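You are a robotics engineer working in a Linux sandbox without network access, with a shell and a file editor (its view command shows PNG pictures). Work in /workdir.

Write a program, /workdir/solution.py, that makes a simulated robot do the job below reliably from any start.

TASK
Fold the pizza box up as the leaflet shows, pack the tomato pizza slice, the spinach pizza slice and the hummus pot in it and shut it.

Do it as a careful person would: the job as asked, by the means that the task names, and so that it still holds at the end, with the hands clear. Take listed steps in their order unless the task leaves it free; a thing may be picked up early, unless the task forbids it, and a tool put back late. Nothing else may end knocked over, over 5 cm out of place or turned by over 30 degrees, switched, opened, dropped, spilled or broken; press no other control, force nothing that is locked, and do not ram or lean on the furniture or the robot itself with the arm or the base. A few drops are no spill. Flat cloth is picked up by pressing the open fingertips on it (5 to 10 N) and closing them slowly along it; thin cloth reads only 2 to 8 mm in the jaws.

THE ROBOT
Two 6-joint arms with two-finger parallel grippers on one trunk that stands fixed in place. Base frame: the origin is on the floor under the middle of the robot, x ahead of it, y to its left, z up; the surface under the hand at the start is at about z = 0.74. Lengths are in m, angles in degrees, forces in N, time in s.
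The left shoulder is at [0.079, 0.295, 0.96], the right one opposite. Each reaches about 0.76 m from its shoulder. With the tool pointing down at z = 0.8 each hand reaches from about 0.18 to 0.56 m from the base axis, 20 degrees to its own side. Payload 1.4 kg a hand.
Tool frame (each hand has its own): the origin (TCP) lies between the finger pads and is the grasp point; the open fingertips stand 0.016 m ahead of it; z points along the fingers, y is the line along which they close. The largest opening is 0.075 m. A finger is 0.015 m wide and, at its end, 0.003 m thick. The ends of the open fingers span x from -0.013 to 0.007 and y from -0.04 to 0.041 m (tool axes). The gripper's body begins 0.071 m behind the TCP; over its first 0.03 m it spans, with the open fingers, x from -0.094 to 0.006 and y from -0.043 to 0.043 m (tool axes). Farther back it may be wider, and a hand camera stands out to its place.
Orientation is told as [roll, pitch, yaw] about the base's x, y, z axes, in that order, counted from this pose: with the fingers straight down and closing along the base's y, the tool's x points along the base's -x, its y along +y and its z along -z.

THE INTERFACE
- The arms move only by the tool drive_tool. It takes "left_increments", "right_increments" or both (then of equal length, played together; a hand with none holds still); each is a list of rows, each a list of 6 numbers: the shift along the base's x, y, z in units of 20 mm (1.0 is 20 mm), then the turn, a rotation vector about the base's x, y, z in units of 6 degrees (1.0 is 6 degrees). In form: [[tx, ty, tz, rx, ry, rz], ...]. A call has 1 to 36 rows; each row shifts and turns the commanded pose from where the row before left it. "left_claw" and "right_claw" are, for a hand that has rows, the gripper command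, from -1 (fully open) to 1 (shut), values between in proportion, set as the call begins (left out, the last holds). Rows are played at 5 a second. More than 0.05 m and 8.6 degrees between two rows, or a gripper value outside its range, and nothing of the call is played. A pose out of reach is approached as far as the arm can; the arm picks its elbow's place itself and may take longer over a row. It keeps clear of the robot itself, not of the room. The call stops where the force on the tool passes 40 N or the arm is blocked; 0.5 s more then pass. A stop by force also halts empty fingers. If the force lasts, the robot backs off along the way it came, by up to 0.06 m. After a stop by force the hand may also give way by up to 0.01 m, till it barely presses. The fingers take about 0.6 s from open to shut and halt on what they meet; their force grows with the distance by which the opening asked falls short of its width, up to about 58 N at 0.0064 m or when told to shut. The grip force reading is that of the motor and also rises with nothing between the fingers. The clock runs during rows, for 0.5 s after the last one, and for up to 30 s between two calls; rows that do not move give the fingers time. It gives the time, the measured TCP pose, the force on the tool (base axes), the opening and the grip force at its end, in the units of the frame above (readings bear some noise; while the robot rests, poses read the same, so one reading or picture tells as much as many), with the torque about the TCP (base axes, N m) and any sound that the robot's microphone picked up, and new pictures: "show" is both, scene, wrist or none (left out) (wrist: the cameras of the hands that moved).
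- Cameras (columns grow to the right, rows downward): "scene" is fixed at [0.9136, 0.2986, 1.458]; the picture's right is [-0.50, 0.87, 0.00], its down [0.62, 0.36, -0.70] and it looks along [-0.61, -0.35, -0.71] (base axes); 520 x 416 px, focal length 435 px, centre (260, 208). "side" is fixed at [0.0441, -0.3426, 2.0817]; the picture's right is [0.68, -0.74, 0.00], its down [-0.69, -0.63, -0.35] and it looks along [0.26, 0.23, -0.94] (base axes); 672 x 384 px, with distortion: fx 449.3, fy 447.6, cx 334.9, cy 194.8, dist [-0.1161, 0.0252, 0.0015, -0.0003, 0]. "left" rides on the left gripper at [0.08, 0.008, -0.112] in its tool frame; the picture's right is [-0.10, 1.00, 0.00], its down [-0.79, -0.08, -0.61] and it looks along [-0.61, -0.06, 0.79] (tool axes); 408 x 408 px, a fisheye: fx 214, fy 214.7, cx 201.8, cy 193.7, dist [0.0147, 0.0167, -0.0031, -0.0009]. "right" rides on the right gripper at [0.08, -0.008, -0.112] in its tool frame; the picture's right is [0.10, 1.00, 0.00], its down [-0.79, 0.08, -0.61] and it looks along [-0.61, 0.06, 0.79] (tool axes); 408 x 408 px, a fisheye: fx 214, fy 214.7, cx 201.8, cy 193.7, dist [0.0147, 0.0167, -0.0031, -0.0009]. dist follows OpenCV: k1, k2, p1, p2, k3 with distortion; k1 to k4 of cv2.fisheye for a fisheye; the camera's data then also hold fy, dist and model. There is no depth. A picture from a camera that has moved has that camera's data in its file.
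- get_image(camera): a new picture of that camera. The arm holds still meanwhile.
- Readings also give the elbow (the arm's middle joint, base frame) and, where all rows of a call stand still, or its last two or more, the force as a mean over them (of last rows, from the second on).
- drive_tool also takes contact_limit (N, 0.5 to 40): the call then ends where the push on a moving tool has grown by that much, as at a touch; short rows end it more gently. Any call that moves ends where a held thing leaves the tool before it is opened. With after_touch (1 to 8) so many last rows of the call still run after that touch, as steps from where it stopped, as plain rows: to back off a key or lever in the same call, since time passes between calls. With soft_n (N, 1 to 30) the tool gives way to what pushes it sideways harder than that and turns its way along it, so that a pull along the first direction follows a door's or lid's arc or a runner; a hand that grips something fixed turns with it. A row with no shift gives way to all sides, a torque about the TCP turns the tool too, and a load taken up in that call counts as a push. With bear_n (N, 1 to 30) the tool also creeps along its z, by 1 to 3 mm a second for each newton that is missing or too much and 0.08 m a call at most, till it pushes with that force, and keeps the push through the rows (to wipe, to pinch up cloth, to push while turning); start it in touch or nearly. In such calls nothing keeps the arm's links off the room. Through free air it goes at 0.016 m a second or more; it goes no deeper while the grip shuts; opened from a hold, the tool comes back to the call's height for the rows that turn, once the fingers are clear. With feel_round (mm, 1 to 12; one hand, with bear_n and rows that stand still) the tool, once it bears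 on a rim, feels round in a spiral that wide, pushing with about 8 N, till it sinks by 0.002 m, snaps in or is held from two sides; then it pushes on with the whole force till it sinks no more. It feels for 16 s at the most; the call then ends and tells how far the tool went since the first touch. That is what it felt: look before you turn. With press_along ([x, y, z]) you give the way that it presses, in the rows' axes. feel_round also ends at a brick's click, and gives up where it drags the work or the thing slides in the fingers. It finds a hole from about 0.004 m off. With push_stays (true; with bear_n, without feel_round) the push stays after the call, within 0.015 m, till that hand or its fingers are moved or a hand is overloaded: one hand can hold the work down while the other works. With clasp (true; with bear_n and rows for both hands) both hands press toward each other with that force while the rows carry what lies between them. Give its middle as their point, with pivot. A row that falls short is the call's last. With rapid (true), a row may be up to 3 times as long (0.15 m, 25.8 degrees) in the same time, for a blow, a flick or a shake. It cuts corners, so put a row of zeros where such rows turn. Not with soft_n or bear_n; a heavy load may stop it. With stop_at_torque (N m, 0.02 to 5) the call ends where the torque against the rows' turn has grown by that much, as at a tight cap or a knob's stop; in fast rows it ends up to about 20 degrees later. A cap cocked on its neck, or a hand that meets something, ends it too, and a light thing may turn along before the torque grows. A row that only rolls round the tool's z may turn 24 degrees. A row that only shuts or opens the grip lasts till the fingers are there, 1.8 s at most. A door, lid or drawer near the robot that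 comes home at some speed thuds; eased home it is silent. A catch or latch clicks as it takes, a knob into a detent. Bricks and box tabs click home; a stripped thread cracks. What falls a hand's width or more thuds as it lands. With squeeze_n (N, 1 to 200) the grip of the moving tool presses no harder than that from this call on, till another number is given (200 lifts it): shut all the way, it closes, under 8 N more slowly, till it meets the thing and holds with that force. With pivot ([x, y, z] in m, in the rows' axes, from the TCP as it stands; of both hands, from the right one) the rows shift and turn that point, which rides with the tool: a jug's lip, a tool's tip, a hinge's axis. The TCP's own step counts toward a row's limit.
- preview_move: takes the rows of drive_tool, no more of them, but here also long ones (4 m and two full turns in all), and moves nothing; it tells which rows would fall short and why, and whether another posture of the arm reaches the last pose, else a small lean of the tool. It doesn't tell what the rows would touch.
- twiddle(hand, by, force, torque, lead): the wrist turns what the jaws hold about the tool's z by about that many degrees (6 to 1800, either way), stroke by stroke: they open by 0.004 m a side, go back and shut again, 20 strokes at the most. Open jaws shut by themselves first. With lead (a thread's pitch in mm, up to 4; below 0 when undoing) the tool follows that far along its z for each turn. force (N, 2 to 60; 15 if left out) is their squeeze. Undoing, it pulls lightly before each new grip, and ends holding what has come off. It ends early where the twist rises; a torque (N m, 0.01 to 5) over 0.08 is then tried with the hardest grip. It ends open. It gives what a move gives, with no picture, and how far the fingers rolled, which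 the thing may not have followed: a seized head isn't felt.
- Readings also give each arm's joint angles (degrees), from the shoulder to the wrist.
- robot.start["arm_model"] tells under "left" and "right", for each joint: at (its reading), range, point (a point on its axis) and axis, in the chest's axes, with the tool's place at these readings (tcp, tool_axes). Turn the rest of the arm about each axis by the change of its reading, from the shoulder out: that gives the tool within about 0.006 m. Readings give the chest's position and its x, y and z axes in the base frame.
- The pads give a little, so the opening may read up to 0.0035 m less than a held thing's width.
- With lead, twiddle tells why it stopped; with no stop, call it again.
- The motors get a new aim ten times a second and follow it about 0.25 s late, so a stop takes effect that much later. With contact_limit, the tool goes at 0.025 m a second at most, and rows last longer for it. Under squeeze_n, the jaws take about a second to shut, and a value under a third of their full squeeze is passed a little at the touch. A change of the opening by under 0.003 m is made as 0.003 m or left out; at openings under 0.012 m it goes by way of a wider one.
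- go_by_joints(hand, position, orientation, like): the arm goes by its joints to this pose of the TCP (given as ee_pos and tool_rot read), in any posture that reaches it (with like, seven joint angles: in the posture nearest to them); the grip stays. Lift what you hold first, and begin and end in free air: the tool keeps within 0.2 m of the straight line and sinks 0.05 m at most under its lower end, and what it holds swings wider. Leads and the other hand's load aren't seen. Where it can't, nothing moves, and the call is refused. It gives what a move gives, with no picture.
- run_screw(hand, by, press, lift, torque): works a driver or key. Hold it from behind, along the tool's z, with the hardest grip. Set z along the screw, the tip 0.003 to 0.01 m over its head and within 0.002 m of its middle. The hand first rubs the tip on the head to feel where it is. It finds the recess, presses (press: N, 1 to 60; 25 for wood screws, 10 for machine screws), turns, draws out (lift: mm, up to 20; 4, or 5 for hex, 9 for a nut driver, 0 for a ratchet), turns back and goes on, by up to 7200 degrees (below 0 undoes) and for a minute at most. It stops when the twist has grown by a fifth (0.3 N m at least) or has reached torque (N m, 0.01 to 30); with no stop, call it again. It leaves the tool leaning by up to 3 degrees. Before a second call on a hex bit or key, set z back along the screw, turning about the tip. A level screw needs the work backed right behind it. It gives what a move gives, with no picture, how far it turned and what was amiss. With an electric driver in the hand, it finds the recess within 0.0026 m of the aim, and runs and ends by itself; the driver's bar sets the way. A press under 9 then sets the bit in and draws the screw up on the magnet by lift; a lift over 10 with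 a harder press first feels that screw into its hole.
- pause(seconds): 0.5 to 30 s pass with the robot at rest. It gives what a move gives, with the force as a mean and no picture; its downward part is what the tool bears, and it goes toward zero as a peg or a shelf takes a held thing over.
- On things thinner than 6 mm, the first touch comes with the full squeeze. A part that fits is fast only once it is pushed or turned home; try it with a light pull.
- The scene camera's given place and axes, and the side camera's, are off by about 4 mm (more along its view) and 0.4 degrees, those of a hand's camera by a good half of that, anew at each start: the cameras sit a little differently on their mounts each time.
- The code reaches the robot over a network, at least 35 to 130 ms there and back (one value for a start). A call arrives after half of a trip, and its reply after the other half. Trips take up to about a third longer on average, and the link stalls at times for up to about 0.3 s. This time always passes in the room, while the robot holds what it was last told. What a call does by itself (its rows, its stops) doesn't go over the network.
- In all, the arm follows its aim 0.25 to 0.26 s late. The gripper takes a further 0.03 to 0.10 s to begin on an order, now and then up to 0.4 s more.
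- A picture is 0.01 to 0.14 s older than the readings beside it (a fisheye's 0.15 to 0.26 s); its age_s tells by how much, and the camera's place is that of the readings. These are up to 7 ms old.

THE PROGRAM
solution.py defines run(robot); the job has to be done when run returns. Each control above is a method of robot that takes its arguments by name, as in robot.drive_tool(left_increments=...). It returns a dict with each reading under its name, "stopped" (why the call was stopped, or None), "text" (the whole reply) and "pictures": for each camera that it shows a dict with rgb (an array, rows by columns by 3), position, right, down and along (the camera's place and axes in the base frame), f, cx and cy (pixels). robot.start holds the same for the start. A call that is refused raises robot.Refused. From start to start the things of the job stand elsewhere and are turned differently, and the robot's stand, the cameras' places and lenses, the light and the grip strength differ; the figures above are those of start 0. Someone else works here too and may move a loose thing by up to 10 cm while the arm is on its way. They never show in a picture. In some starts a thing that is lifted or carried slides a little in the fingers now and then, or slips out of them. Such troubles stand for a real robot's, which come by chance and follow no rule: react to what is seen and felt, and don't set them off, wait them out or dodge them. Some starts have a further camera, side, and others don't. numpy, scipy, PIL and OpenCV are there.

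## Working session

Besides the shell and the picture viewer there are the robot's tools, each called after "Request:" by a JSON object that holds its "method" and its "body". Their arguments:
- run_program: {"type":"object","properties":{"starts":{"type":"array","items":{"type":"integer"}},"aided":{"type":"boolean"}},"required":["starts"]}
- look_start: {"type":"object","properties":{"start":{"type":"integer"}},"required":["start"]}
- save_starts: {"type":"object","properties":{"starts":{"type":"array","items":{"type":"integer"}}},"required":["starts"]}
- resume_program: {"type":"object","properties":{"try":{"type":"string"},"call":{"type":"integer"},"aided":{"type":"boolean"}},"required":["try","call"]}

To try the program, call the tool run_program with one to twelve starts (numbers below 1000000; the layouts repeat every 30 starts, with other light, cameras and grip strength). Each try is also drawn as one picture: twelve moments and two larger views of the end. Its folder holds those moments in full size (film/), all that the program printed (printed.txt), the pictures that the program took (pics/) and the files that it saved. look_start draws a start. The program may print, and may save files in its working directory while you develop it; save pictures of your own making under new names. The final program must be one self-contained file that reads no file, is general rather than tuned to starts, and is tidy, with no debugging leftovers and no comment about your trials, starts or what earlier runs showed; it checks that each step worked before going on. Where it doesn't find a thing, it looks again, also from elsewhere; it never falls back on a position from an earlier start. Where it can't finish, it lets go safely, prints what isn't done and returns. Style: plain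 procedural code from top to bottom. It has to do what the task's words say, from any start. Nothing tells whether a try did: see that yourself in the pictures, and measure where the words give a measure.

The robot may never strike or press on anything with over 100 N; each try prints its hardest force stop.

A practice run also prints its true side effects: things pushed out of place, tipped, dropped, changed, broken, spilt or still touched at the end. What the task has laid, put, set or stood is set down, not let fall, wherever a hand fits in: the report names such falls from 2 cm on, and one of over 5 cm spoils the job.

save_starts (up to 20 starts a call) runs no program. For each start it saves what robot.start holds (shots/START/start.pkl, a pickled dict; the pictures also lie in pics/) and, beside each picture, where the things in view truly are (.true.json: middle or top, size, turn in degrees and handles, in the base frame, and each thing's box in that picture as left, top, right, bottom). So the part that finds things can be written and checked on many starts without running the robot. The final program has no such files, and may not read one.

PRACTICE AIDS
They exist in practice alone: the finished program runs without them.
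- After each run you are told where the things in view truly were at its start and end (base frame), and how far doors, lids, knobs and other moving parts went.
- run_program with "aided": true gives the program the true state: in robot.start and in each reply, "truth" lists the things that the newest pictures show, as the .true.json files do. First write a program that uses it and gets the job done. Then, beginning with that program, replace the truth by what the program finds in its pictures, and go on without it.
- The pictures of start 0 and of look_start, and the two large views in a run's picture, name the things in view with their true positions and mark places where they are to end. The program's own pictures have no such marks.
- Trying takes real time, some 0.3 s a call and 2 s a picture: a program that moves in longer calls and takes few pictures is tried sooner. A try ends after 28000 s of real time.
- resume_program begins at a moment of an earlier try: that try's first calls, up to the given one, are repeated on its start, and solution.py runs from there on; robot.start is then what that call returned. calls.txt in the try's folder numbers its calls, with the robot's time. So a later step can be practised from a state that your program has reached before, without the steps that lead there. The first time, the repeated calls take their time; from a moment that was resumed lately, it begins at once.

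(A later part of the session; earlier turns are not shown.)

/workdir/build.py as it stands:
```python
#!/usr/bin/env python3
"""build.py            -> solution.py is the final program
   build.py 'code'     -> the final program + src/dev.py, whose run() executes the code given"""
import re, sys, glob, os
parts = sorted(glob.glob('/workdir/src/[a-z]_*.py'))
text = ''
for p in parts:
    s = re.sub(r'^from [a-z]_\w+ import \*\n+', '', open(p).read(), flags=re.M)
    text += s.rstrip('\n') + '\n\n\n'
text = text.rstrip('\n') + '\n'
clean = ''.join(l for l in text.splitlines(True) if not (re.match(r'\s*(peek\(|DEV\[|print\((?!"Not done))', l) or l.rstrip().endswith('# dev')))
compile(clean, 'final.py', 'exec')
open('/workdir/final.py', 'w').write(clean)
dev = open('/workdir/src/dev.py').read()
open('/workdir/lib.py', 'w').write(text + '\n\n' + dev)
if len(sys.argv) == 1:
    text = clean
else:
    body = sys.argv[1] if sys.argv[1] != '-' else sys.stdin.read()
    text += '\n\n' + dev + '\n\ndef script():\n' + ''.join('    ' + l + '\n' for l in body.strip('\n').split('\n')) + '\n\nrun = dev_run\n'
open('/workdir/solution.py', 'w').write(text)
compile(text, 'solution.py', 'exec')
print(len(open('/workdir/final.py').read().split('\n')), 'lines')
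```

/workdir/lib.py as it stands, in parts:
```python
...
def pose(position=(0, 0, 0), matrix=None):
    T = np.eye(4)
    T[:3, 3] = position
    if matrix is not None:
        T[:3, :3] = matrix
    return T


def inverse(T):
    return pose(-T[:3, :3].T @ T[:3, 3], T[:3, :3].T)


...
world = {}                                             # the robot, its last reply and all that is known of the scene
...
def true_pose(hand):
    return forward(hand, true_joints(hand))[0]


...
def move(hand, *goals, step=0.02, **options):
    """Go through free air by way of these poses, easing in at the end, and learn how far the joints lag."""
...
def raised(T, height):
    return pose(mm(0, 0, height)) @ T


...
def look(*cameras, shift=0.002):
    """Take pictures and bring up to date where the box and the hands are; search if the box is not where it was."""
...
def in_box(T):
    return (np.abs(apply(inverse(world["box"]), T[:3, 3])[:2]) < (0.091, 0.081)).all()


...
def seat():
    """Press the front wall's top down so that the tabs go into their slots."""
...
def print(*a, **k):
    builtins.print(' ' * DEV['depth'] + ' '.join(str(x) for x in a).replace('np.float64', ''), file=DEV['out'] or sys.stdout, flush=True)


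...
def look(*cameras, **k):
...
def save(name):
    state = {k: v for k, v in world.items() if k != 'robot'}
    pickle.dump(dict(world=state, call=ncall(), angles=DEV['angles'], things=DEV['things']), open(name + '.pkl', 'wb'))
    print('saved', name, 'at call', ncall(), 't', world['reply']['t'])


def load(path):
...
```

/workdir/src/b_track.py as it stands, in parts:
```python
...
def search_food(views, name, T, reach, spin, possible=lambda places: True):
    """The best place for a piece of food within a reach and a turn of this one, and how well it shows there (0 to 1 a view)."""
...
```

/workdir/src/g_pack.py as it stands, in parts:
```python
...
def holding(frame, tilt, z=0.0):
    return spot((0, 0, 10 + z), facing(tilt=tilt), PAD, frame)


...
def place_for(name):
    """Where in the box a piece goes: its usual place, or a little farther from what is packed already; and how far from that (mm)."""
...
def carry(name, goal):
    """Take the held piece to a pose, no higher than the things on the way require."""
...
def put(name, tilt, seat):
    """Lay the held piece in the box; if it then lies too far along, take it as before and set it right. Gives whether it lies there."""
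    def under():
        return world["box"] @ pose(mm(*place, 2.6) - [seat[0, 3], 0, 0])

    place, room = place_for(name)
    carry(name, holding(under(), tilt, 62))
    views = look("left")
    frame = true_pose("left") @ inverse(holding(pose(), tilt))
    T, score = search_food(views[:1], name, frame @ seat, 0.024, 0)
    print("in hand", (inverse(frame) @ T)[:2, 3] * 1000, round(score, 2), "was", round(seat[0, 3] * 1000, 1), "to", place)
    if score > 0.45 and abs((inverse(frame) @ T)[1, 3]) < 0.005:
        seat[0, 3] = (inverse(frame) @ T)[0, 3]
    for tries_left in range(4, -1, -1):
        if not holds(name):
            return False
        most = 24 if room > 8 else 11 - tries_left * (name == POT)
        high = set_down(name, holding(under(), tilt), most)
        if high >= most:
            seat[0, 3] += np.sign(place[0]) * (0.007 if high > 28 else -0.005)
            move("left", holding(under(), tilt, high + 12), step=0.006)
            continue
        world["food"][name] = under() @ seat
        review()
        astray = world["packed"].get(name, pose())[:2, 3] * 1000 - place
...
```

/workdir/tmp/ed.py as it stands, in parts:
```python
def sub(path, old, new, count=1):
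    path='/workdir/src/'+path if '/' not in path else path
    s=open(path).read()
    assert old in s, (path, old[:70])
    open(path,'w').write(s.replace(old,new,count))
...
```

```bash
cd /workdir && sed -n '150,367p' src/c_arm.py; sed -n '596,672p' runs/126_start224/calls.txt | tr '\n' ';'
```

```text
    """Force and torque about the TCP, for a force in the box's axes at a point of the tool (mm), and a torque if given."""
    load = (np.r_[force, 0, 0, 0][:6].reshape(2, 3) @ world["box"][:3, :3].T).ravel()
    return load + np.r_[0, 0, 0, np.cross(T[:3, :3] @ mm(*at), load[:3])]


def between(a, b, step, turn_step=4.0):
    """Poses from after a up to b, evenly spaced."""
    shift, spin = b[:3, 3] - a[:3, 3], turn_vector(b[:3, :3] @ a[:3, :3].T)
    count = int(max(1, np.ceil(np.linalg.norm(shift) / step), np.ceil(np.linalg.norm(spin) / turn_step)))
    return [pose(a[:3, 3] + shift * k / count, turn(spin * k / count) @ a[:3, :3]) for k in range(1, count + 1)]


def command_pose(hand, joints):
    limits = world[hand]["range"]
    return forward(hand, np.clip(joints, limits[:, 0] + 1.5, limits[:, 1] - 1.5))[0]


def commands_for(hand, path, pushes):
    """Commands that make the soft, rubbing joints follow a path of true poses and exert the given pushes."""
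    arm = world[hand]
    joints = [true_joints(hand)]
    for goal in path:
        joints.append(reach_for(hand, goal, joints[-1]))
    joints = np.array(joints)
    loads = [(1 + FLEX) * give(hand, q, push) for q, push in zip(joints, [arm["push"]] + pushes)]
    steps = np.diff(joints, axis=0)
    aims, lead = [], np.zeros(6)
    for k in range(len(steps)):
        ahead = steps[k:k + 3].sum(0) if k + 1 < len(steps) else steps[max(0, k - 2):].sum(0)
        lead = np.where(np.abs(ahead) > 0.06, np.sign(ahead), lead * 0.7)
        if k == 0:
            aims.append(joints[0] + lag(hand, 0.8 * lead) + loads[0])
        aims.append(joints[k + 1] + lag(hand, lead) + loads[k + 1])
    arm["push"] = pushes[-1]
    return [command_pose(hand, q - arm["offset"]) for q in aims], joints


def fell_short(hand, reply, poses):
    """After a row that the arm could not reach, note what is commanded now. Gives the poses left, moved off what was in the way."""
    row, reason, far, angle = SHORTFALL.search(reply["text"]).groups()
    a, b = poses[int(row) - 1:int(row) + 1]
    step = pose_error(b, a)
    sizes = np.array([np.linalg.norm(step[:3]) * 1000, np.degrees(np.linalg.norm(step[3:]))])
    share = np.clip(1 - sizes @ [float(far) * 1000, float(angle)] / (sizes @ sizes + 1e-9), 0, 1)
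    world[hand].update(command=pose(a[:3, 3] + share * step[:3], turn(share * np.degrees(step[3:])) @ a[:3, :3]), adrift=True)
    if "other arm" in reason:
        away = unit((true_pose(hand) - true_pose(OTHER[hand]))[:3, 3] * [1, 1, 0])
    else:
        away = np.array([1.0, 0, 0]) if "body" in reason else unit(world[hand]["points"][1] - b[:3, 3])
    return [pose(0.005 * away) @ T for T in poses[int(row):]]


def play(hand, poses, jaws=None, **options):
    """Send commanded poses to a hand. Gives whether all were played; a push that is only held up is no reason to halt."""
    arm, shortfalls = world[hand], 0
    bearing = arm["push"].any() or np.linalg.norm(arm["command"][:3, 3] - world["reply"][hand + "_ee_pos"]) > 0.03
    if jaws is not None:
        options[hand + "_claw"] = float(np.clip(1 - 2 * jaws / WIDEST, -1, 1))
    while poses:
        path = [arm["command"]]
        for goal in poses:
            path += between(path[-1], goal, 0.045, 8.0)
        steps = [pose_error(b, a) for a, b in zip(path, path[1:37])]
        options[hand + "_increments"] = [np.r_[step[:3] / 0.02, np.degrees(step[3:]) / 6].round(5).tolist() for step in steps]
        arm["command"], poses = path[len(steps)], path[37:]
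        reply = world["reply"] = world["robot"].drive_tool(**options)
        world["heard"] += " ".join(line for line in reply["text"].split("\n") if line.startswith("heard"))
        if reply["stopped"]:
            pushes = {one: world[one]["push"] for one in HANDS}
            for one in HANDS:
                world[one].update(command=read_pose(reply, one), push=np.zeros(6), adrift=True)
            if pushes[OTHER[hand]].any():
                lean_on(OTHER[hand], pushes[OTHER[hand]])
            if "left the tool" in reply["stopped"] or "blocked" in reply["stopped"] and bearing:
                return False
            raise Halted(reply["stopped"])
        if SHORTFALL.search(reply["text"]):
            poses, shortfalls = fell_short(hand, reply, path), shortfalls + 1
            if shortfalls > 6:
                raise Halted("a pose was out of reach")
    return True


def restart_command(hand):
    """Make the commanded pose known again after the arm has stopped or fallen short of it."""
    reply = world["reply"]
    with suppress(world["robot"].Refused):
        world["reply"] = world["robot"].go_by_joints(hand=hand, position=reply[hand + "_ee_pos"], orientation=reply[hand + "_tool_rot"],
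                                                     like=reply[hand + "_joint angles"])
        world[hand].update(command=read_pose(reply, hand), push=np.zeros(6), adrift=False)


def lean_on(hand, push):
    """Exert a force and torque from where the tool stands."""
    arm = world[hand]
    for _ in range(3):
        joints, arm["push"] = true_joints(hand), push
        if play(hand, [command_pose(hand, joints - arm["offset"] + lag(hand) + (1 + FLEX) * give(hand, joints, push))] * 2):
            return
    raise Halted("a push could not be kept up")


def follow(hand, path, push=(0, 0, 0), at=TIP, jaws=None, rest=1, fade=4, **options):
    """Take the tool along true poses, one a row, while its push (N, box axes) goes over to the given ones."""
    arm = world[hand]
    forces = np.broadcast_to(np.asarray(push, float), (len(path), np.shape(push)[-1]))
    for _ in range(4):
        shares = np.minimum(1, np.arange(1, len(path) + 1) / min(len(path), fade))
        pushes = [arm["push"] * (1 - share) + share * wrench(T, at, force) for T, force, share in zip(path, forces, shares)]
        commands, joints = commands_for(hand, path, pushes)
        if play(hand, commands + commands[-1:] * rest, jaws, **options):
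            return joints
        here = true_pose(hand)
        nearest = np.argmin([np.linalg.norm(pose_error(T, here) * [1, 1, 1, 0.1, 0.1, 0.1]) for T in path])
        left = np.minimum(np.arange(nearest, max(len(path), nearest + 3)), len(path) - 1)
        path, forces = [path[k] for k in left], forces[left]
    raise Halted("the move was cut short again and again")


def stay(hand, rows, push=(0, 0, 0), **options):
    follow(hand, [true_pose(hand)] * rows, push, **options)


def move(hand, *goals, step=0.02, **options):
    """Go through free air by way of these poses, easing in at the end, and learn how far the joints lag."""
    arm, path = world[hand], [true_pose(hand)]
    for goal in goals:
        if len(path) == 1 or np.abs(pose_error(goal, path[-1])).max() > 1e-4:
            path += between(path[-1], goal, step, 5.0)
    last = pose_error(path[-1], path[-2])
    ending = [pose(path[-1][:3, 3] - last[:3] * f, turn(-np.degrees(last[3:]) * f) @ path[-1][:3, :3]) for f in (0.45, 0.15, 0)]
    joints = follow(hand, path[1:-1] + ending, **options)
    if len(joints) > 4 and joints[-4:, 2].min() > BENT + 12 and "push" not in options and not arm["adrift"]:
        reached = read_joints(hand)
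        lead, last = solve(hand, arm["command"], reached)[0] - reached, joints[-1] - joints[-4]
        for j in np.where((np.abs(last) > 0.4) & (np.abs(last) < 5))[0]:
            way = int(last[j] < 0)
            if abs(lead[j] - arm["lag"][way, j]) < 1.0:
                arm["lag"][way, j] += 0.3 * np.clip(lead[j] - arm["lag"][way, j], -0.5, 0.5)


def settle(hand, goal, within=1.2):
    """Nudge the tool till it is within so many mm of its goal; a joint that has hardly any way to go is left alone."""
    arm = world[hand]
    weight = np.array([1000, 1000, 700, 60, 60, 40.0])
    for _ in range(5):
        joints = read_joints(hand)
        T, J = forward(hand, joints + arm["offset"])
        error = pose_error(goal, T) * weight
        if np.linalg.norm(error[:3]) < within and np.linalg.norm(error[3:]) < 1.5:
            break
        used = np.ones(6, bool)
        while True:
            step = np.zeros(6)
            step[used] = np.degrees(np.linalg.lstsq(J[:, used] * weight[:, None], error, rcond=0.002)[0])
            size = np.where(used, np.abs(step), np.inf)
            if size.min() > 0.2 or used.sum() == 2:
                break
            used[size.argmin()] = False
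        aims = [joints + f * step + lag(hand, g * np.sign(step)) for f, g in ((0, 0.6), (0.6, 0.9), (1, 0.95))]
        play(hand, [command_pose(hand, q) for q in aims])
    else:
        arm["adrift"] |= np.linalg.norm(error[:3]) > 4


def steer(hand, path, pushes, at=TIP, extra=(0, 0, 0), gain=0.5, **options):
    """Follow a short stretch in touch with the work. Gives the push to add on the next one, to make up what it fell short."""
    pushes = np.array(pushes, float)
    pushes[..., :3] += extra
    follow(hand, path, pushes, at, **options)
    T, J = forward(hand, true_joints(hand))
    J = J[:3] + np.cross(J[3:].T, T[:3, :3] @ mm(*at)).T
    short = apply(path[-1], mm(*at)) - apply(T, mm(*at))
    more = np.clip(gain * np.linalg.solve(J @ (J / STIFFNESS).T, short) @ world["box"][:3, :3], -1.5, 1.5)
    world[hand]["push"] = world[hand]["push"] + wrench(T, at, more)
    return extra + more


# Poses over the box are given in mm in its frame.

def facing(yaw=0, lean=0, tilt=0):
    """The tool's axes: turned by yaw, its fingertips tilted away from the robot and then leant toward the front wall."""
    return turn([lean, 0, 0]) @ turn([0, -tilt, 0]) @ tool_matrix(0, 0, yaw)


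def spot(point, axes, at=TIP, frame=None):
    """The tool's pose that has a point of it at a place over the box, or in another frame."""
    return (world["box"] if frame is None else frame) @ pose(mm(*point) - axes @ mm(*at), axes)


def where(hand, at=TIP):
    return apply(inverse(world["box"]) @ true_pose(hand), mm(*at)) * 1000


def raised(T, height):
    return pose(mm(0, 0, height)) @ T


def lifted(T, height):
    """The pose, raised if need be till the fingertips are so many mm over the table."""
    return raised(T, max(0, height - (apply(T, mm(*TIP))[2] - TABLE) * 1000))


def approach(hand, goal, height=105, **options):
    """Go to a pose by way of a safe height; the hand takes a half turn by way of its middle position."""
    way = [lifted(true_pose(hand), height), lifted(goal, height), goal]
    if world[hand]["adrift"]:
        move(hand, way[0])
        restart_command(hand)
    if way[0][:3, 0] @ goal[:3, 0] < cosd(150):
        way.insert(1, pose((way[0] + way[1])[:3, 3] / 2 - mm(40, 0, 0), facing()))
    move(hand, *way, step=0.03, **options)


def stretches(way, rows):
    """The rows of numbers that lead evenly from each line of a table to the next."""
    way = np.array(way, float)
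    return [np.linspace(a, b, rows + 1)[1:] for a, b in zip(way, way[1:])]
596 1166.8 s drive_tool;597 1169.0 s drive_tool;598 1172.0 s drive_tool;599 1172.2 s get_image;600 1173.5 s drive_tool;601 1179.3 s drive_tool;602 1179.4 s get_image;603 1182.2 s drive_tool;604 1184.5 s drive_tool;605 1187.3 s drive_tool;606 1188.9 s drive_tool;607 1190.5 s drive_tool;608 1192.2 s drive_tool;609 1193.8 s drive_tool;610 1195.4 s drive_tool;611 1197.0 s drive_tool;612 1198.7 s drive_tool;613 1200.2 s drive_tool;614 1202.5 s drive_tool;615 1205.5 s drive_tool;616 1205.6 s get_image;617 1208.2 s drive_tool;618 1210.7 s drive_tool;619 1213.8 s drive_tool;620 1216.2 s drive_tool;621 1216.3 s get_image;622 1218.9 s drive_tool;623 1220.1 s drive_tool;624 1221.4 s drive_tool;625 1223.4 s drive_tool;626 1225.2 s drive_tool;627 1226.6 s drive_tool;628 1229.6 s drive_tool;629 1229.7 s get_image;630 1233.0 s drive_tool;631 1235.7 s drive_tool;632 1238.5 s drive_tool;633 1241.3 s drive_tool;634 1244.2 s drive_tool;635 1247.0 s drive_tool;636 1249.8 s drive_tool;637 1252.6 s drive_tool;638 1255.5 s drive_tool;639 1258.3 s drive_tool;640 1261.1 s drive_tool;641 1262.7 s drive_tool;642 1265.0 s drive_tool;643 1265.1 s get_image;644 1271.4 s drive_tool;645 1273.8 s drive_tool;646 1278.8 s drive_tool;647 1284.4 s drive_tool;648 1284.5 s get_image;649 1287.5 s drive_tool;650 1289.5 s drive_tool;651 1290.9 s drive_tool;652 1292.6 s drive_tool;653 1294.8 s drive_tool;654 1294.9 s get_image;655 1295.1 s get_image;656 1295.2 s get_image;657 1303.3 s drive_tool;658 1309.9 s drive_tool;659 1310.1 s get_image;660 1312.5 s drive_tool;661 1313.7 s drive_tool;662 1314.9 s drive_tool;663 1316.1 s drive_tool;664 1317.4 s drive_tool;665 1318.6 s drive_tool;666 1318.7 s get_image;667 1320.5 s drive_tool;668 1321.8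 s drive_tool;669 1323.0 s drive_tool;670 1325.6 s drive_tool;671 1327.4 s drive_tool;672 1327.5 s get_image;
```

```bash
cd /workdir && grep -n -A6 "^def in_box" src/*.py; cat tmp/ed.py; cp -r src tmp/src124; python3 - <<'E'
import sys; sys.path.insert(0,'tmp')
from ed import sub
sub('src/g_pack.py','''    place, room = place_for(name)
    carry(name, holding(under(), tilt, 62))
    views = look("left")
    frame = true_pose("left") @ inverse(holding(pose(), tilt))
    T, score = search_food(views[:1], name, frame @ seat, 0.024, 0)
    print("in hand", (inverse(frame) @ T)[:2, 3] * 1000, round(score, 2), "was", round(seat[0, 3] * 1000, 1), "to", place)
    if score > 0.45 and abs((inverse(frame) @ T)[1, 3]) < 0.005:
        seat[0, 3] = (inverse(frame) @ T)[0, 3]
''','''    place, room = place_for(name)
    if in_box(world["food"][name]):
        move("left", raised(true_pose("left"), 24), holding(under(), tilt, 24), step=0.008)
    else:
        carry(name, holding(under(), tilt, 62))
        views = look("left")
        frame = true_pose("left") @ inverse(holding(pose(), tilt))
        T, score = search_food(views[:1], name, frame @ seat, 0.024, 0)
        print("in hand", (inverse(frame) @ T)[:2, 3] * 1000, round(score, 2), "was", round(seat[0, 3] * 1000, 1), "to", place)
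        if score > 0.45 and abs((inverse(frame) @ T)[1, 3]) < 0.005:
            seat[0, 3] = (inverse(frame) @ T)[0, 3]
''')
E
./build.py - < tmp/all.txt
```

```text
src/d_see.py:256:def in_box(T):
src/d_see.py-257-    return (np.abs(apply(inverse(world["box"]), T[:3, 3])[:2]) < (0.091, 0.081)).all()
src/d_see.py-258-
src/d_see.py-259-
src/d_see.py-260-def off_the_card(places):
src/d_see.py-261-    """Which of these places lie beside the box, or on its floor between the walls."""
src/d_see.py-262-    hull = ConvexHull(box_points(world["box"])[:, :2]).equations
def sub(path, old, new, count=1):
    path='/workdir/src/'+path if '/' not in path else path
    s=open(path).read()
    assert old in s, (path, old[:70])
    open(path,'w').write(s.replace(old,new,count))
def cut(path, start, end, new):
    path='/workdir/src/'+path
    s=open(path).read()
    a=s.index(start); b=s.index(end,a) if end else len(s)
    open(path,'w').write(s[:a]+new+s[b:])
2460 lines
```

```bash
cd /workdir && python3 - <<'E'
from PIL import Image, ImageDraw
M=Image.new('RGB',(612*3,612*2))
for i,n in enumerate((725,728,747,749,784,794)):
    im=Image.open(f'runs/126_start224/pics/{n}_left.png').convert('RGB').resize((612,612)); ImageDraw.Draw(im).text((4,4),str(n),fill=(255,255,0))
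    M.paste(im,((i%3)*612,(i//3)*612))
M.save('tmp/m224b.png')
import json,numpy as np
for n in (725,728,747,749,776,784,794,798):
    j=json.load(open(f'runs/126_start224/pics/{n}_left.json'))
    print(n,np.round(j['position'],3),np.round(j['along'],2))
E
```

```text
725 [0.35  0.287 0.863] [-0.19 -0.61 -0.77]
728 [ 0.284 -0.079  0.936] [ 0.59  0.01 -0.81]
747 [ 0.262 -0.044  0.961] [ 0.74  0.04 -0.67]
749 [ 0.267 -0.08   0.94 ] [ 0.6   0.02 -0.8 ]
776 [ 0.252 -0.081  0.926] [ 0.69  0.02 -0.72]
784 [ 0.254 -0.082  0.898] [ 0.68  0.02 -0.73]
794 [ 0.251 -0.084  0.866] [ 0.68  0.03 -0.73]
798 [ 0.27  -0.085  0.93 ] [ 0.68  0.03 -0.73]
```

View /workdir/tmp/m224b.png

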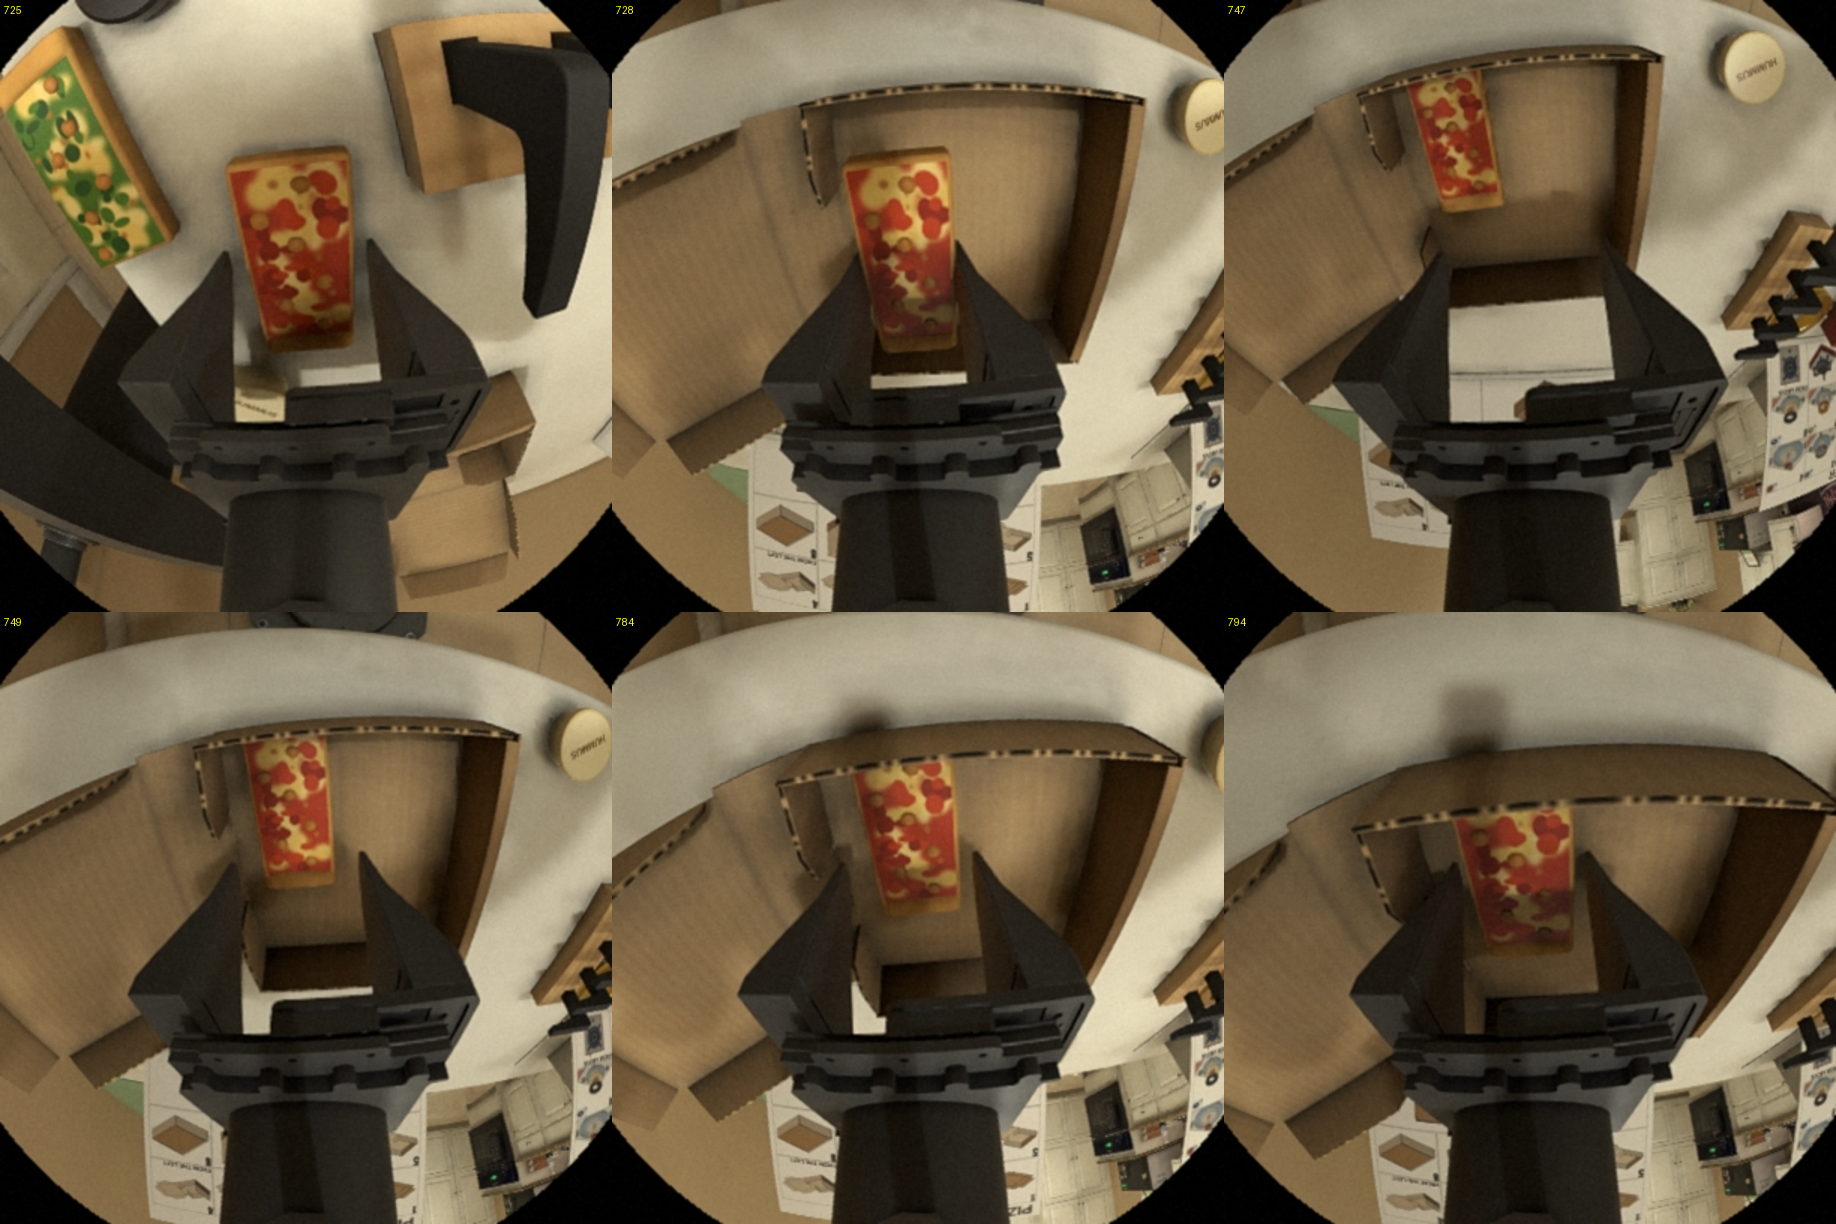

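Request:
{"method": "run_program", "body": {"starts": [224,254,284], "aided": true}}

```text
start 224: the program ran to its end; ended at 1632 s after 832 calls; force stops 0; side effects: none; picture: runs/127_start224/film.png
truly, at the start (base frame, m): pizza box middle [0.429, -0.143, 0.741], turned 141.0 degrees; tomato pizza slice middle [0.331, 0.203, 0.748], turned 167.0 degrees; pizza box inside top [0.428, -0.145, 0.743], turned 141.0 degrees; spinach pizza slice middle [0.458, 0.129, 0.748], turned -101.0 degrees; hummus pot middle [0.589, 0.051, 0.75], turned 6.0 degrees; pan support middle [0.409, 0.244, 0.781], turned 90.0 degrees; pan support middle [0.453, 0.244, 0.781], turned 90.0 degrees; pan support middle [0.497, 0.244, 0.781], turned 90.0 degrees; pizza box right back ear middle [0.272, -0.153, 0.741], turned to 0.0 degrees (shut 90.0, open 0.0); pizza box right side middle [0.338, -0.071, 0.741], turned to 0.0 degrees (shut 90.0, open 0.0); drying block middle [0.475, 0.258, 0.752], turned -90.0 degrees; pizza box back wall middle [0.363, -0.226, 0.741], turned to -0.0 degrees (shut 90.0, open 0.0); pan support middle [0.541, 0.244, 0.781], turned 90.0 degrees; pizza box right lid wing middle [0.215, -0.241, 0.741], turned to 0.0 degrees (shut 90.0, open 0.0); small enamel disc middle [0.298, 0.34, 0.747], turned -90.0 degrees; pizza box right front ear middle [0.406, 0.013, 0.741], turned to -0.0 degrees (shut 90.0, open 0.0)
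truly, at the end (base frame, m): pizza box inside top [0.378, -0.042, 0.743], turned -173.0 degrees; pan support middle [0.409, 0.244, 0.781], turned 90.0 degrees; pan support middle [0.453, 0.244, 0.781], turned 90.0 degrees; small enamel disc middle [0.298, 0.34, 0.747], turned -90.0 degrees; pan support middle [0.497, 0.244, 0.781], turned 90.0 degrees; pizza box back wall middle [0.387, -0.123, 0.766], turned to 87.6 degrees (shut 90.0, open 0.0); small flame crown middle [0.298, 0.412, 0.75], turned -90.0 degrees; enamel ring middle [0.408, 0.377, 0.747], turned -90.0 degrees; drying block middle [0.475, 0.258, 0.752], turned -90.0 degrees; pizza box wall top middle [0.369, 0.037, 0.79], turned to 91.6 degrees (shut 90.0, open 0.0); pan support middle [0.541, 0.244, 0.781], turned 90.0 degrees; pizza box front wall middle [0.368, 0.041, 0.766], turned to 89.4 degrees (shut 90.0, open 0.0); pizza box right lid wing middle [0.292, -0.055, 0.768], turned to 90.9 degrees (shut 90.0, open 0.0); pizza box lid middle [0.379, -0.048, 0.787], turned to 94.9 degrees (shut 90.0, open 0.0); pizza box inner wall middle [0.369, 0.034, 0.766], turned to 87.5 degrees (shut 90.0, open 0.0); pizza box right side middle [0.287, -0.051, 0.766], turned to 89.7 degrees (shut 90.0, open 0.0)
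truly, parts that move: pizza box right back ear turns from 90 (shut) to 0 (open) degrees: 0 at the start, -46 to 160.8 on the way, 89.4 at the end; pizza box right side turns from 90 (shut) to 0 (open) degrees: 0 at the start, 0 to 151.5 on the way, 89.7 at the end; pizza box back wall turns from 90 (shut) to 0 (open) degrees: -0 at the start, -1.2 to 90.5 on the way, 87.6 at the end; pizza box right lid wing turns from 90 (shut) to 0 (open) degrees: 0 at the start, 0 to 163 on the way, 90.9 at the end; pizza box right front ear turns from 90 (shut) to 0 (open) degrees: -0 at the start, -46.1 to 160.9 on the way, 89.6 at the end; pizza box lid turns from 90 (shut) to 0 (open) degrees: 0 at the start, -0.3 to 94.9 on the way, 94.9 at the end; pizza box lid flap turns from 90 (shut) to 0 (open) degrees: 0 at the start, 0 to 112.4 on the way, 84.8 at the end; pizza box left lid wing turns from 90 (shut) to 0 (open) degrees: 0 at the start, 0 to 160.9 on the way, 88.4 at the end

start 254: the program ran to its end; ended at 1614 s after 843 calls; force stops 0; side effects: none; picture: runs/127_start254/film.png
truly, at the start (base frame, m): pizza box middle [0.429, -0.143, 0.741], turned 141.0 degrees; tomato pizza slice middle [0.331, 0.203, 0.748], turned 167.0 degrees; pizza box inside top [0.428, -0.145, 0.743], turned 141.0 degrees; spinach pizza slice middle [0.458, 0.129, 0.748], turned -101.0 degrees; hummus pot middle [0.589, 0.051, 0.75], turned 6.0 degrees; pizza box back wall middle [0.363, -0.226, 0.741], turned to -0.0 degrees (shut 90.0, open 0.0); pizza box right back ear middle [0.272, -0.153, 0.741], turned to 0.0 degrees (shut 90.0, open 0.0); burner body middle [0.463, 0.58, 0.788], turned -90.0 degrees; small flame crown middle [0.298, 0.412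, 0.75], turned -90.0 degrees; pizza box right side middle [0.338, -0.071, 0.741], turned to 0.0 degrees (shut 90.0, open 0.0); pizza box lid middle [0.299, -0.305, 0.741], turned to 0.0 degrees (shut 90.0, open 0.0); pizza box right lid wing middle [0.215, -0.241, 0.741], turned to 0.0 degrees (shut 90.0, open 0.0); pizza box left back ear middle [0.453, -0.298, 0.741], turned to 0.0 degrees (shut 90.0, open 0.0); enamel ring middle [0.408, 0.377, 0.747], turned -90.0 degrees; small enamel disc middle [0.298, 0.34, 0.747], turned -90.0 degrees; pizza box left side middle [0.52, -0.216, 0.741], turned to 0.0 degrees (shut 90.0, open 0.0)
truly, at the end (base frame, m): pan support middle [0.409, 0.244, 0.781], turned 90.0 degrees; pan support middle [0.453, 0.244, 0.781], turned 90.0 degrees; small enamel disc middle [0.298, 0.34, 0.747], turned -90.0 degrees; pan support middle [0.497, 0.244, 0.781], turned 90.0 degrees; pizza box back wall middle [0.386, -0.118, 0.766], turned to 87.5 degrees (shut 90.0, open 0.0); small flame crown middle [0.298, 0.412, 0.75], turned -90.0 degrees; enamel ring middle [0.408, 0.377, 0.747], turned -90.0 degrees; pizza box wall top middle [0.366, 0.042, 0.79], turned to 93.3 degrees (shut 90.0, open 0.0); drying block middle [0.475, 0.258, 0.752], turned -90.0 degrees; pizza box front wall middle [0.365, 0.045, 0.766], turned to 89.4 degrees (shut 90.0, open 0.0); pan support middle [0.541, 0.244, 0.781], turned 90.0 degrees; pizza box inner wall middle [0.366, 0.038, 0.766], turned to 85.8 degrees (shut 90.0, open 0.0); pizza box right lid wing middle [0.29, -0.051, 0.769], turned to 89.9 degrees (shut 90.0, open 0.0); pizza box lid flap middle [0.367, 0.034, 0.765], turned to 85.2 degrees (shut 90.0, open 0.0); pizza box lid middle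 [0.376, -0.043, 0.788], turned to 94.4 degrees (shut 90.0, open 0.0); pizza box right side middle [0.284, -0.047, 0.766], turned to 89.6 degrees (shut 90.0, open 0.0)
truly, parts that move: pizza box back wall turns from 90 (shut) to 0 (open) degrees: -0 at the start, -0.9 to 90.5 on the way, 87.5 at the end; pizza box right back ear turns from 90 (shut) to 0 (open) degrees: 0 at the start, -41.6 to 160.3 on the way, 89.4 at the end; pizza box right side turns from 90 (shut) to 0 (open) degrees: 0 at the start, 0 to 150.2 on the way, 89.6 at the end; pizza box lid turns from 90 (shut) to 0 (open) degrees: 0 at the start, -0.3 to 94.5 on the way, 94.4 at the end; pizza box right lid wing turns from 90 (shut) to 0 (open) degrees: 0 at the start, 0 to 164.3 on the way, 89.9 at the end; pizza box left back ear turns from 90 (shut) to 0 (open) degrees: 0 at the start, -35 to 160.6 on the way, 89.4 at the end; pizza box left side turns from 90 (shut) to 0 (open) degrees: 0 at the start, 0 to 148.5 on the way, 89.6 at the end; pizza box lid flap turns from 90 (shut) to 0 (open) degrees: 0 at the start, 0 to 121.4 on the way, 85.2 at the end

start 284: the program ran to its end; ended at 1786 s after 959 calls; force stops 0; side effects: none; picture: runs/127_start284/film.png
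truly, at the start (base frame, m): pizza box middle [0.429, -0.143, 0.741], turned 141.0 degrees; tomato pizza slice middle [0.331, 0.203, 0.748], turned 167.0 degrees; pizza box inside top [0.428, -0.145, 0.743], turned 141.0 degrees; spinach pizza slice middle [0.458, 0.129, 0.748], turned -101.0 degrees; hummus pot middle [0.589, 0.051, 0.75], turned 6.0 degrees; pizza box right back ear middle [0.272, -0.153, 0.741], turned to 0.0 degrees (shut 90.0, open 0.0); pizza box right side middle [0.338, -0.071, 0.741], turned to 0.0 degrees (shut 90.0, open 0.0); pizza box back wall middle [0.363, -0.226, 0.741], turned to -0.0 degrees (shut 90.0, open 0.0); pizza box right lid wing middle [0.215, -0.241, 0.741], turned to 0.0 degrees (shut 90.0, open 0.0); pizza box lid middle [0.299, -0.305, 0.741], turned to 0.0 degrees (shut 90.0, open 0.0); pizza box right front ear middle [0.406, 0.013, 0.741], turned to -0.0 degrees (shut 90.0, open 0.0); pizza box front wall middle [0.495, -0.06, 0.741], turned to -0.0 degrees (shut 90.0, open 0.0); pan support middle [0.409, 0.244, 0.781], turned 90.0 degrees; pizza box left back ear middle [0.453, -0.298, 0.741], turned to 0.0 degrees (shut 90.0, open 0.0); pizza box wall top middle [0.513, -0.039, 0.741], turned to -0.0 degrees (shut 90.0, open 0.0); pizza box left side middle [0.52, -0.216, 0.741], turned to 0.0 degrees (shut 90.0, open 0.0)
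truly, at the end (base frame, m): pan support middle [0.409, 0.244, 0.781], turned 90.0 degrees; pan support middle [0.453, 0.244, 0.781], turned 90.0 degrees; small enamel disc middle [0.3, 0.341, 0.747], turned -90.0 degrees; pan support middle [0.497, 0.244, 0.781], turned 90.0 degrees; pizza box wall top middle [0.371, 0.055, 0.79], turned to 93.2 degrees (shut 90.0, open 0.0); small flame crown middle [0.298, 0.412, 0.75], turned -90.0 degrees; enamel ring middle [0.408, 0.377, 0.747], turned -90.0 degrees; pizza box back wall middle [0.395, -0.104, 0.766], turned to 87.6 degrees (shut 90.0, open 0.0); drying block middle [0.475, 0.258, 0.752], turned -90.0 degrees; pizza box front wall middle [0.37, 0.058, 0.766], turned to 89.4 degrees (shut 90.0, open 0.0); pizza box inner wall middle [0.371, 0.051, 0.766], turned to 86.0 degrees (shut 90.0, open 0.0); pizza box lid flap middle [0.372, 0.047, 0.764], turned to 84.8 degrees (shut 90.0, open 0.0); pan support middle [0.541, 0.244, 0.781], turned 90.0 degrees; pizza box right lid wing middle [0.298, -0.04, 0.768], turned to 92.0 degrees (shut 90.0, open 0.0); pizza box right side middle [0.292, -0.037, 0.766], turned to 89.7 degrees (shut 90.0, open 0.0); pizza box lid middle [0.384, -0.03, 0.787], turned to 94.9 degrees (shut 90.0, open 0.0)
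truly, parts that move: pizza box right back ear turns from 90 (shut) to 0 (open) degrees: 0 at the start, -44.6 to 160.7 on the way, 89.4 at the end; pizza box right side turns from 90 (shut) to 0 (open) degrees: 0 at the start, 0 to 151 on the way, 89.7 at the end; pizza box back wall turns from 90 (shut) to 0 (open) degrees: -0 at the start, -1.2 to 90.5 on the way, 87.6 at the end; pizza box right lid wing turns from 90 (shut) to 0 (open) degrees: 0 at the start, 0 to 163.8 on the way, 92 at the end; pizza box lid turns from 90 (shut) to 0 (open) degrees: 0 at the start, -0.6 to 94.9 on the way, 94.9 at the end; pizza box right front ear turns from 90 (shut) to 0 (open) degrees: -0 at the start, -44.7 to 160.7 on the way, 89.6 at the end; pizza box front wall turns from 90 (shut) to 0 (open) degrees: -0 at the start, -3.9 to 91.1 on the way, 89.4 at the end; pizza box left back ear turns from 90 (shut) to 0 (open) degrees: 0 at the start, -42.1 to 157 on the way, 89.4 at the end
```

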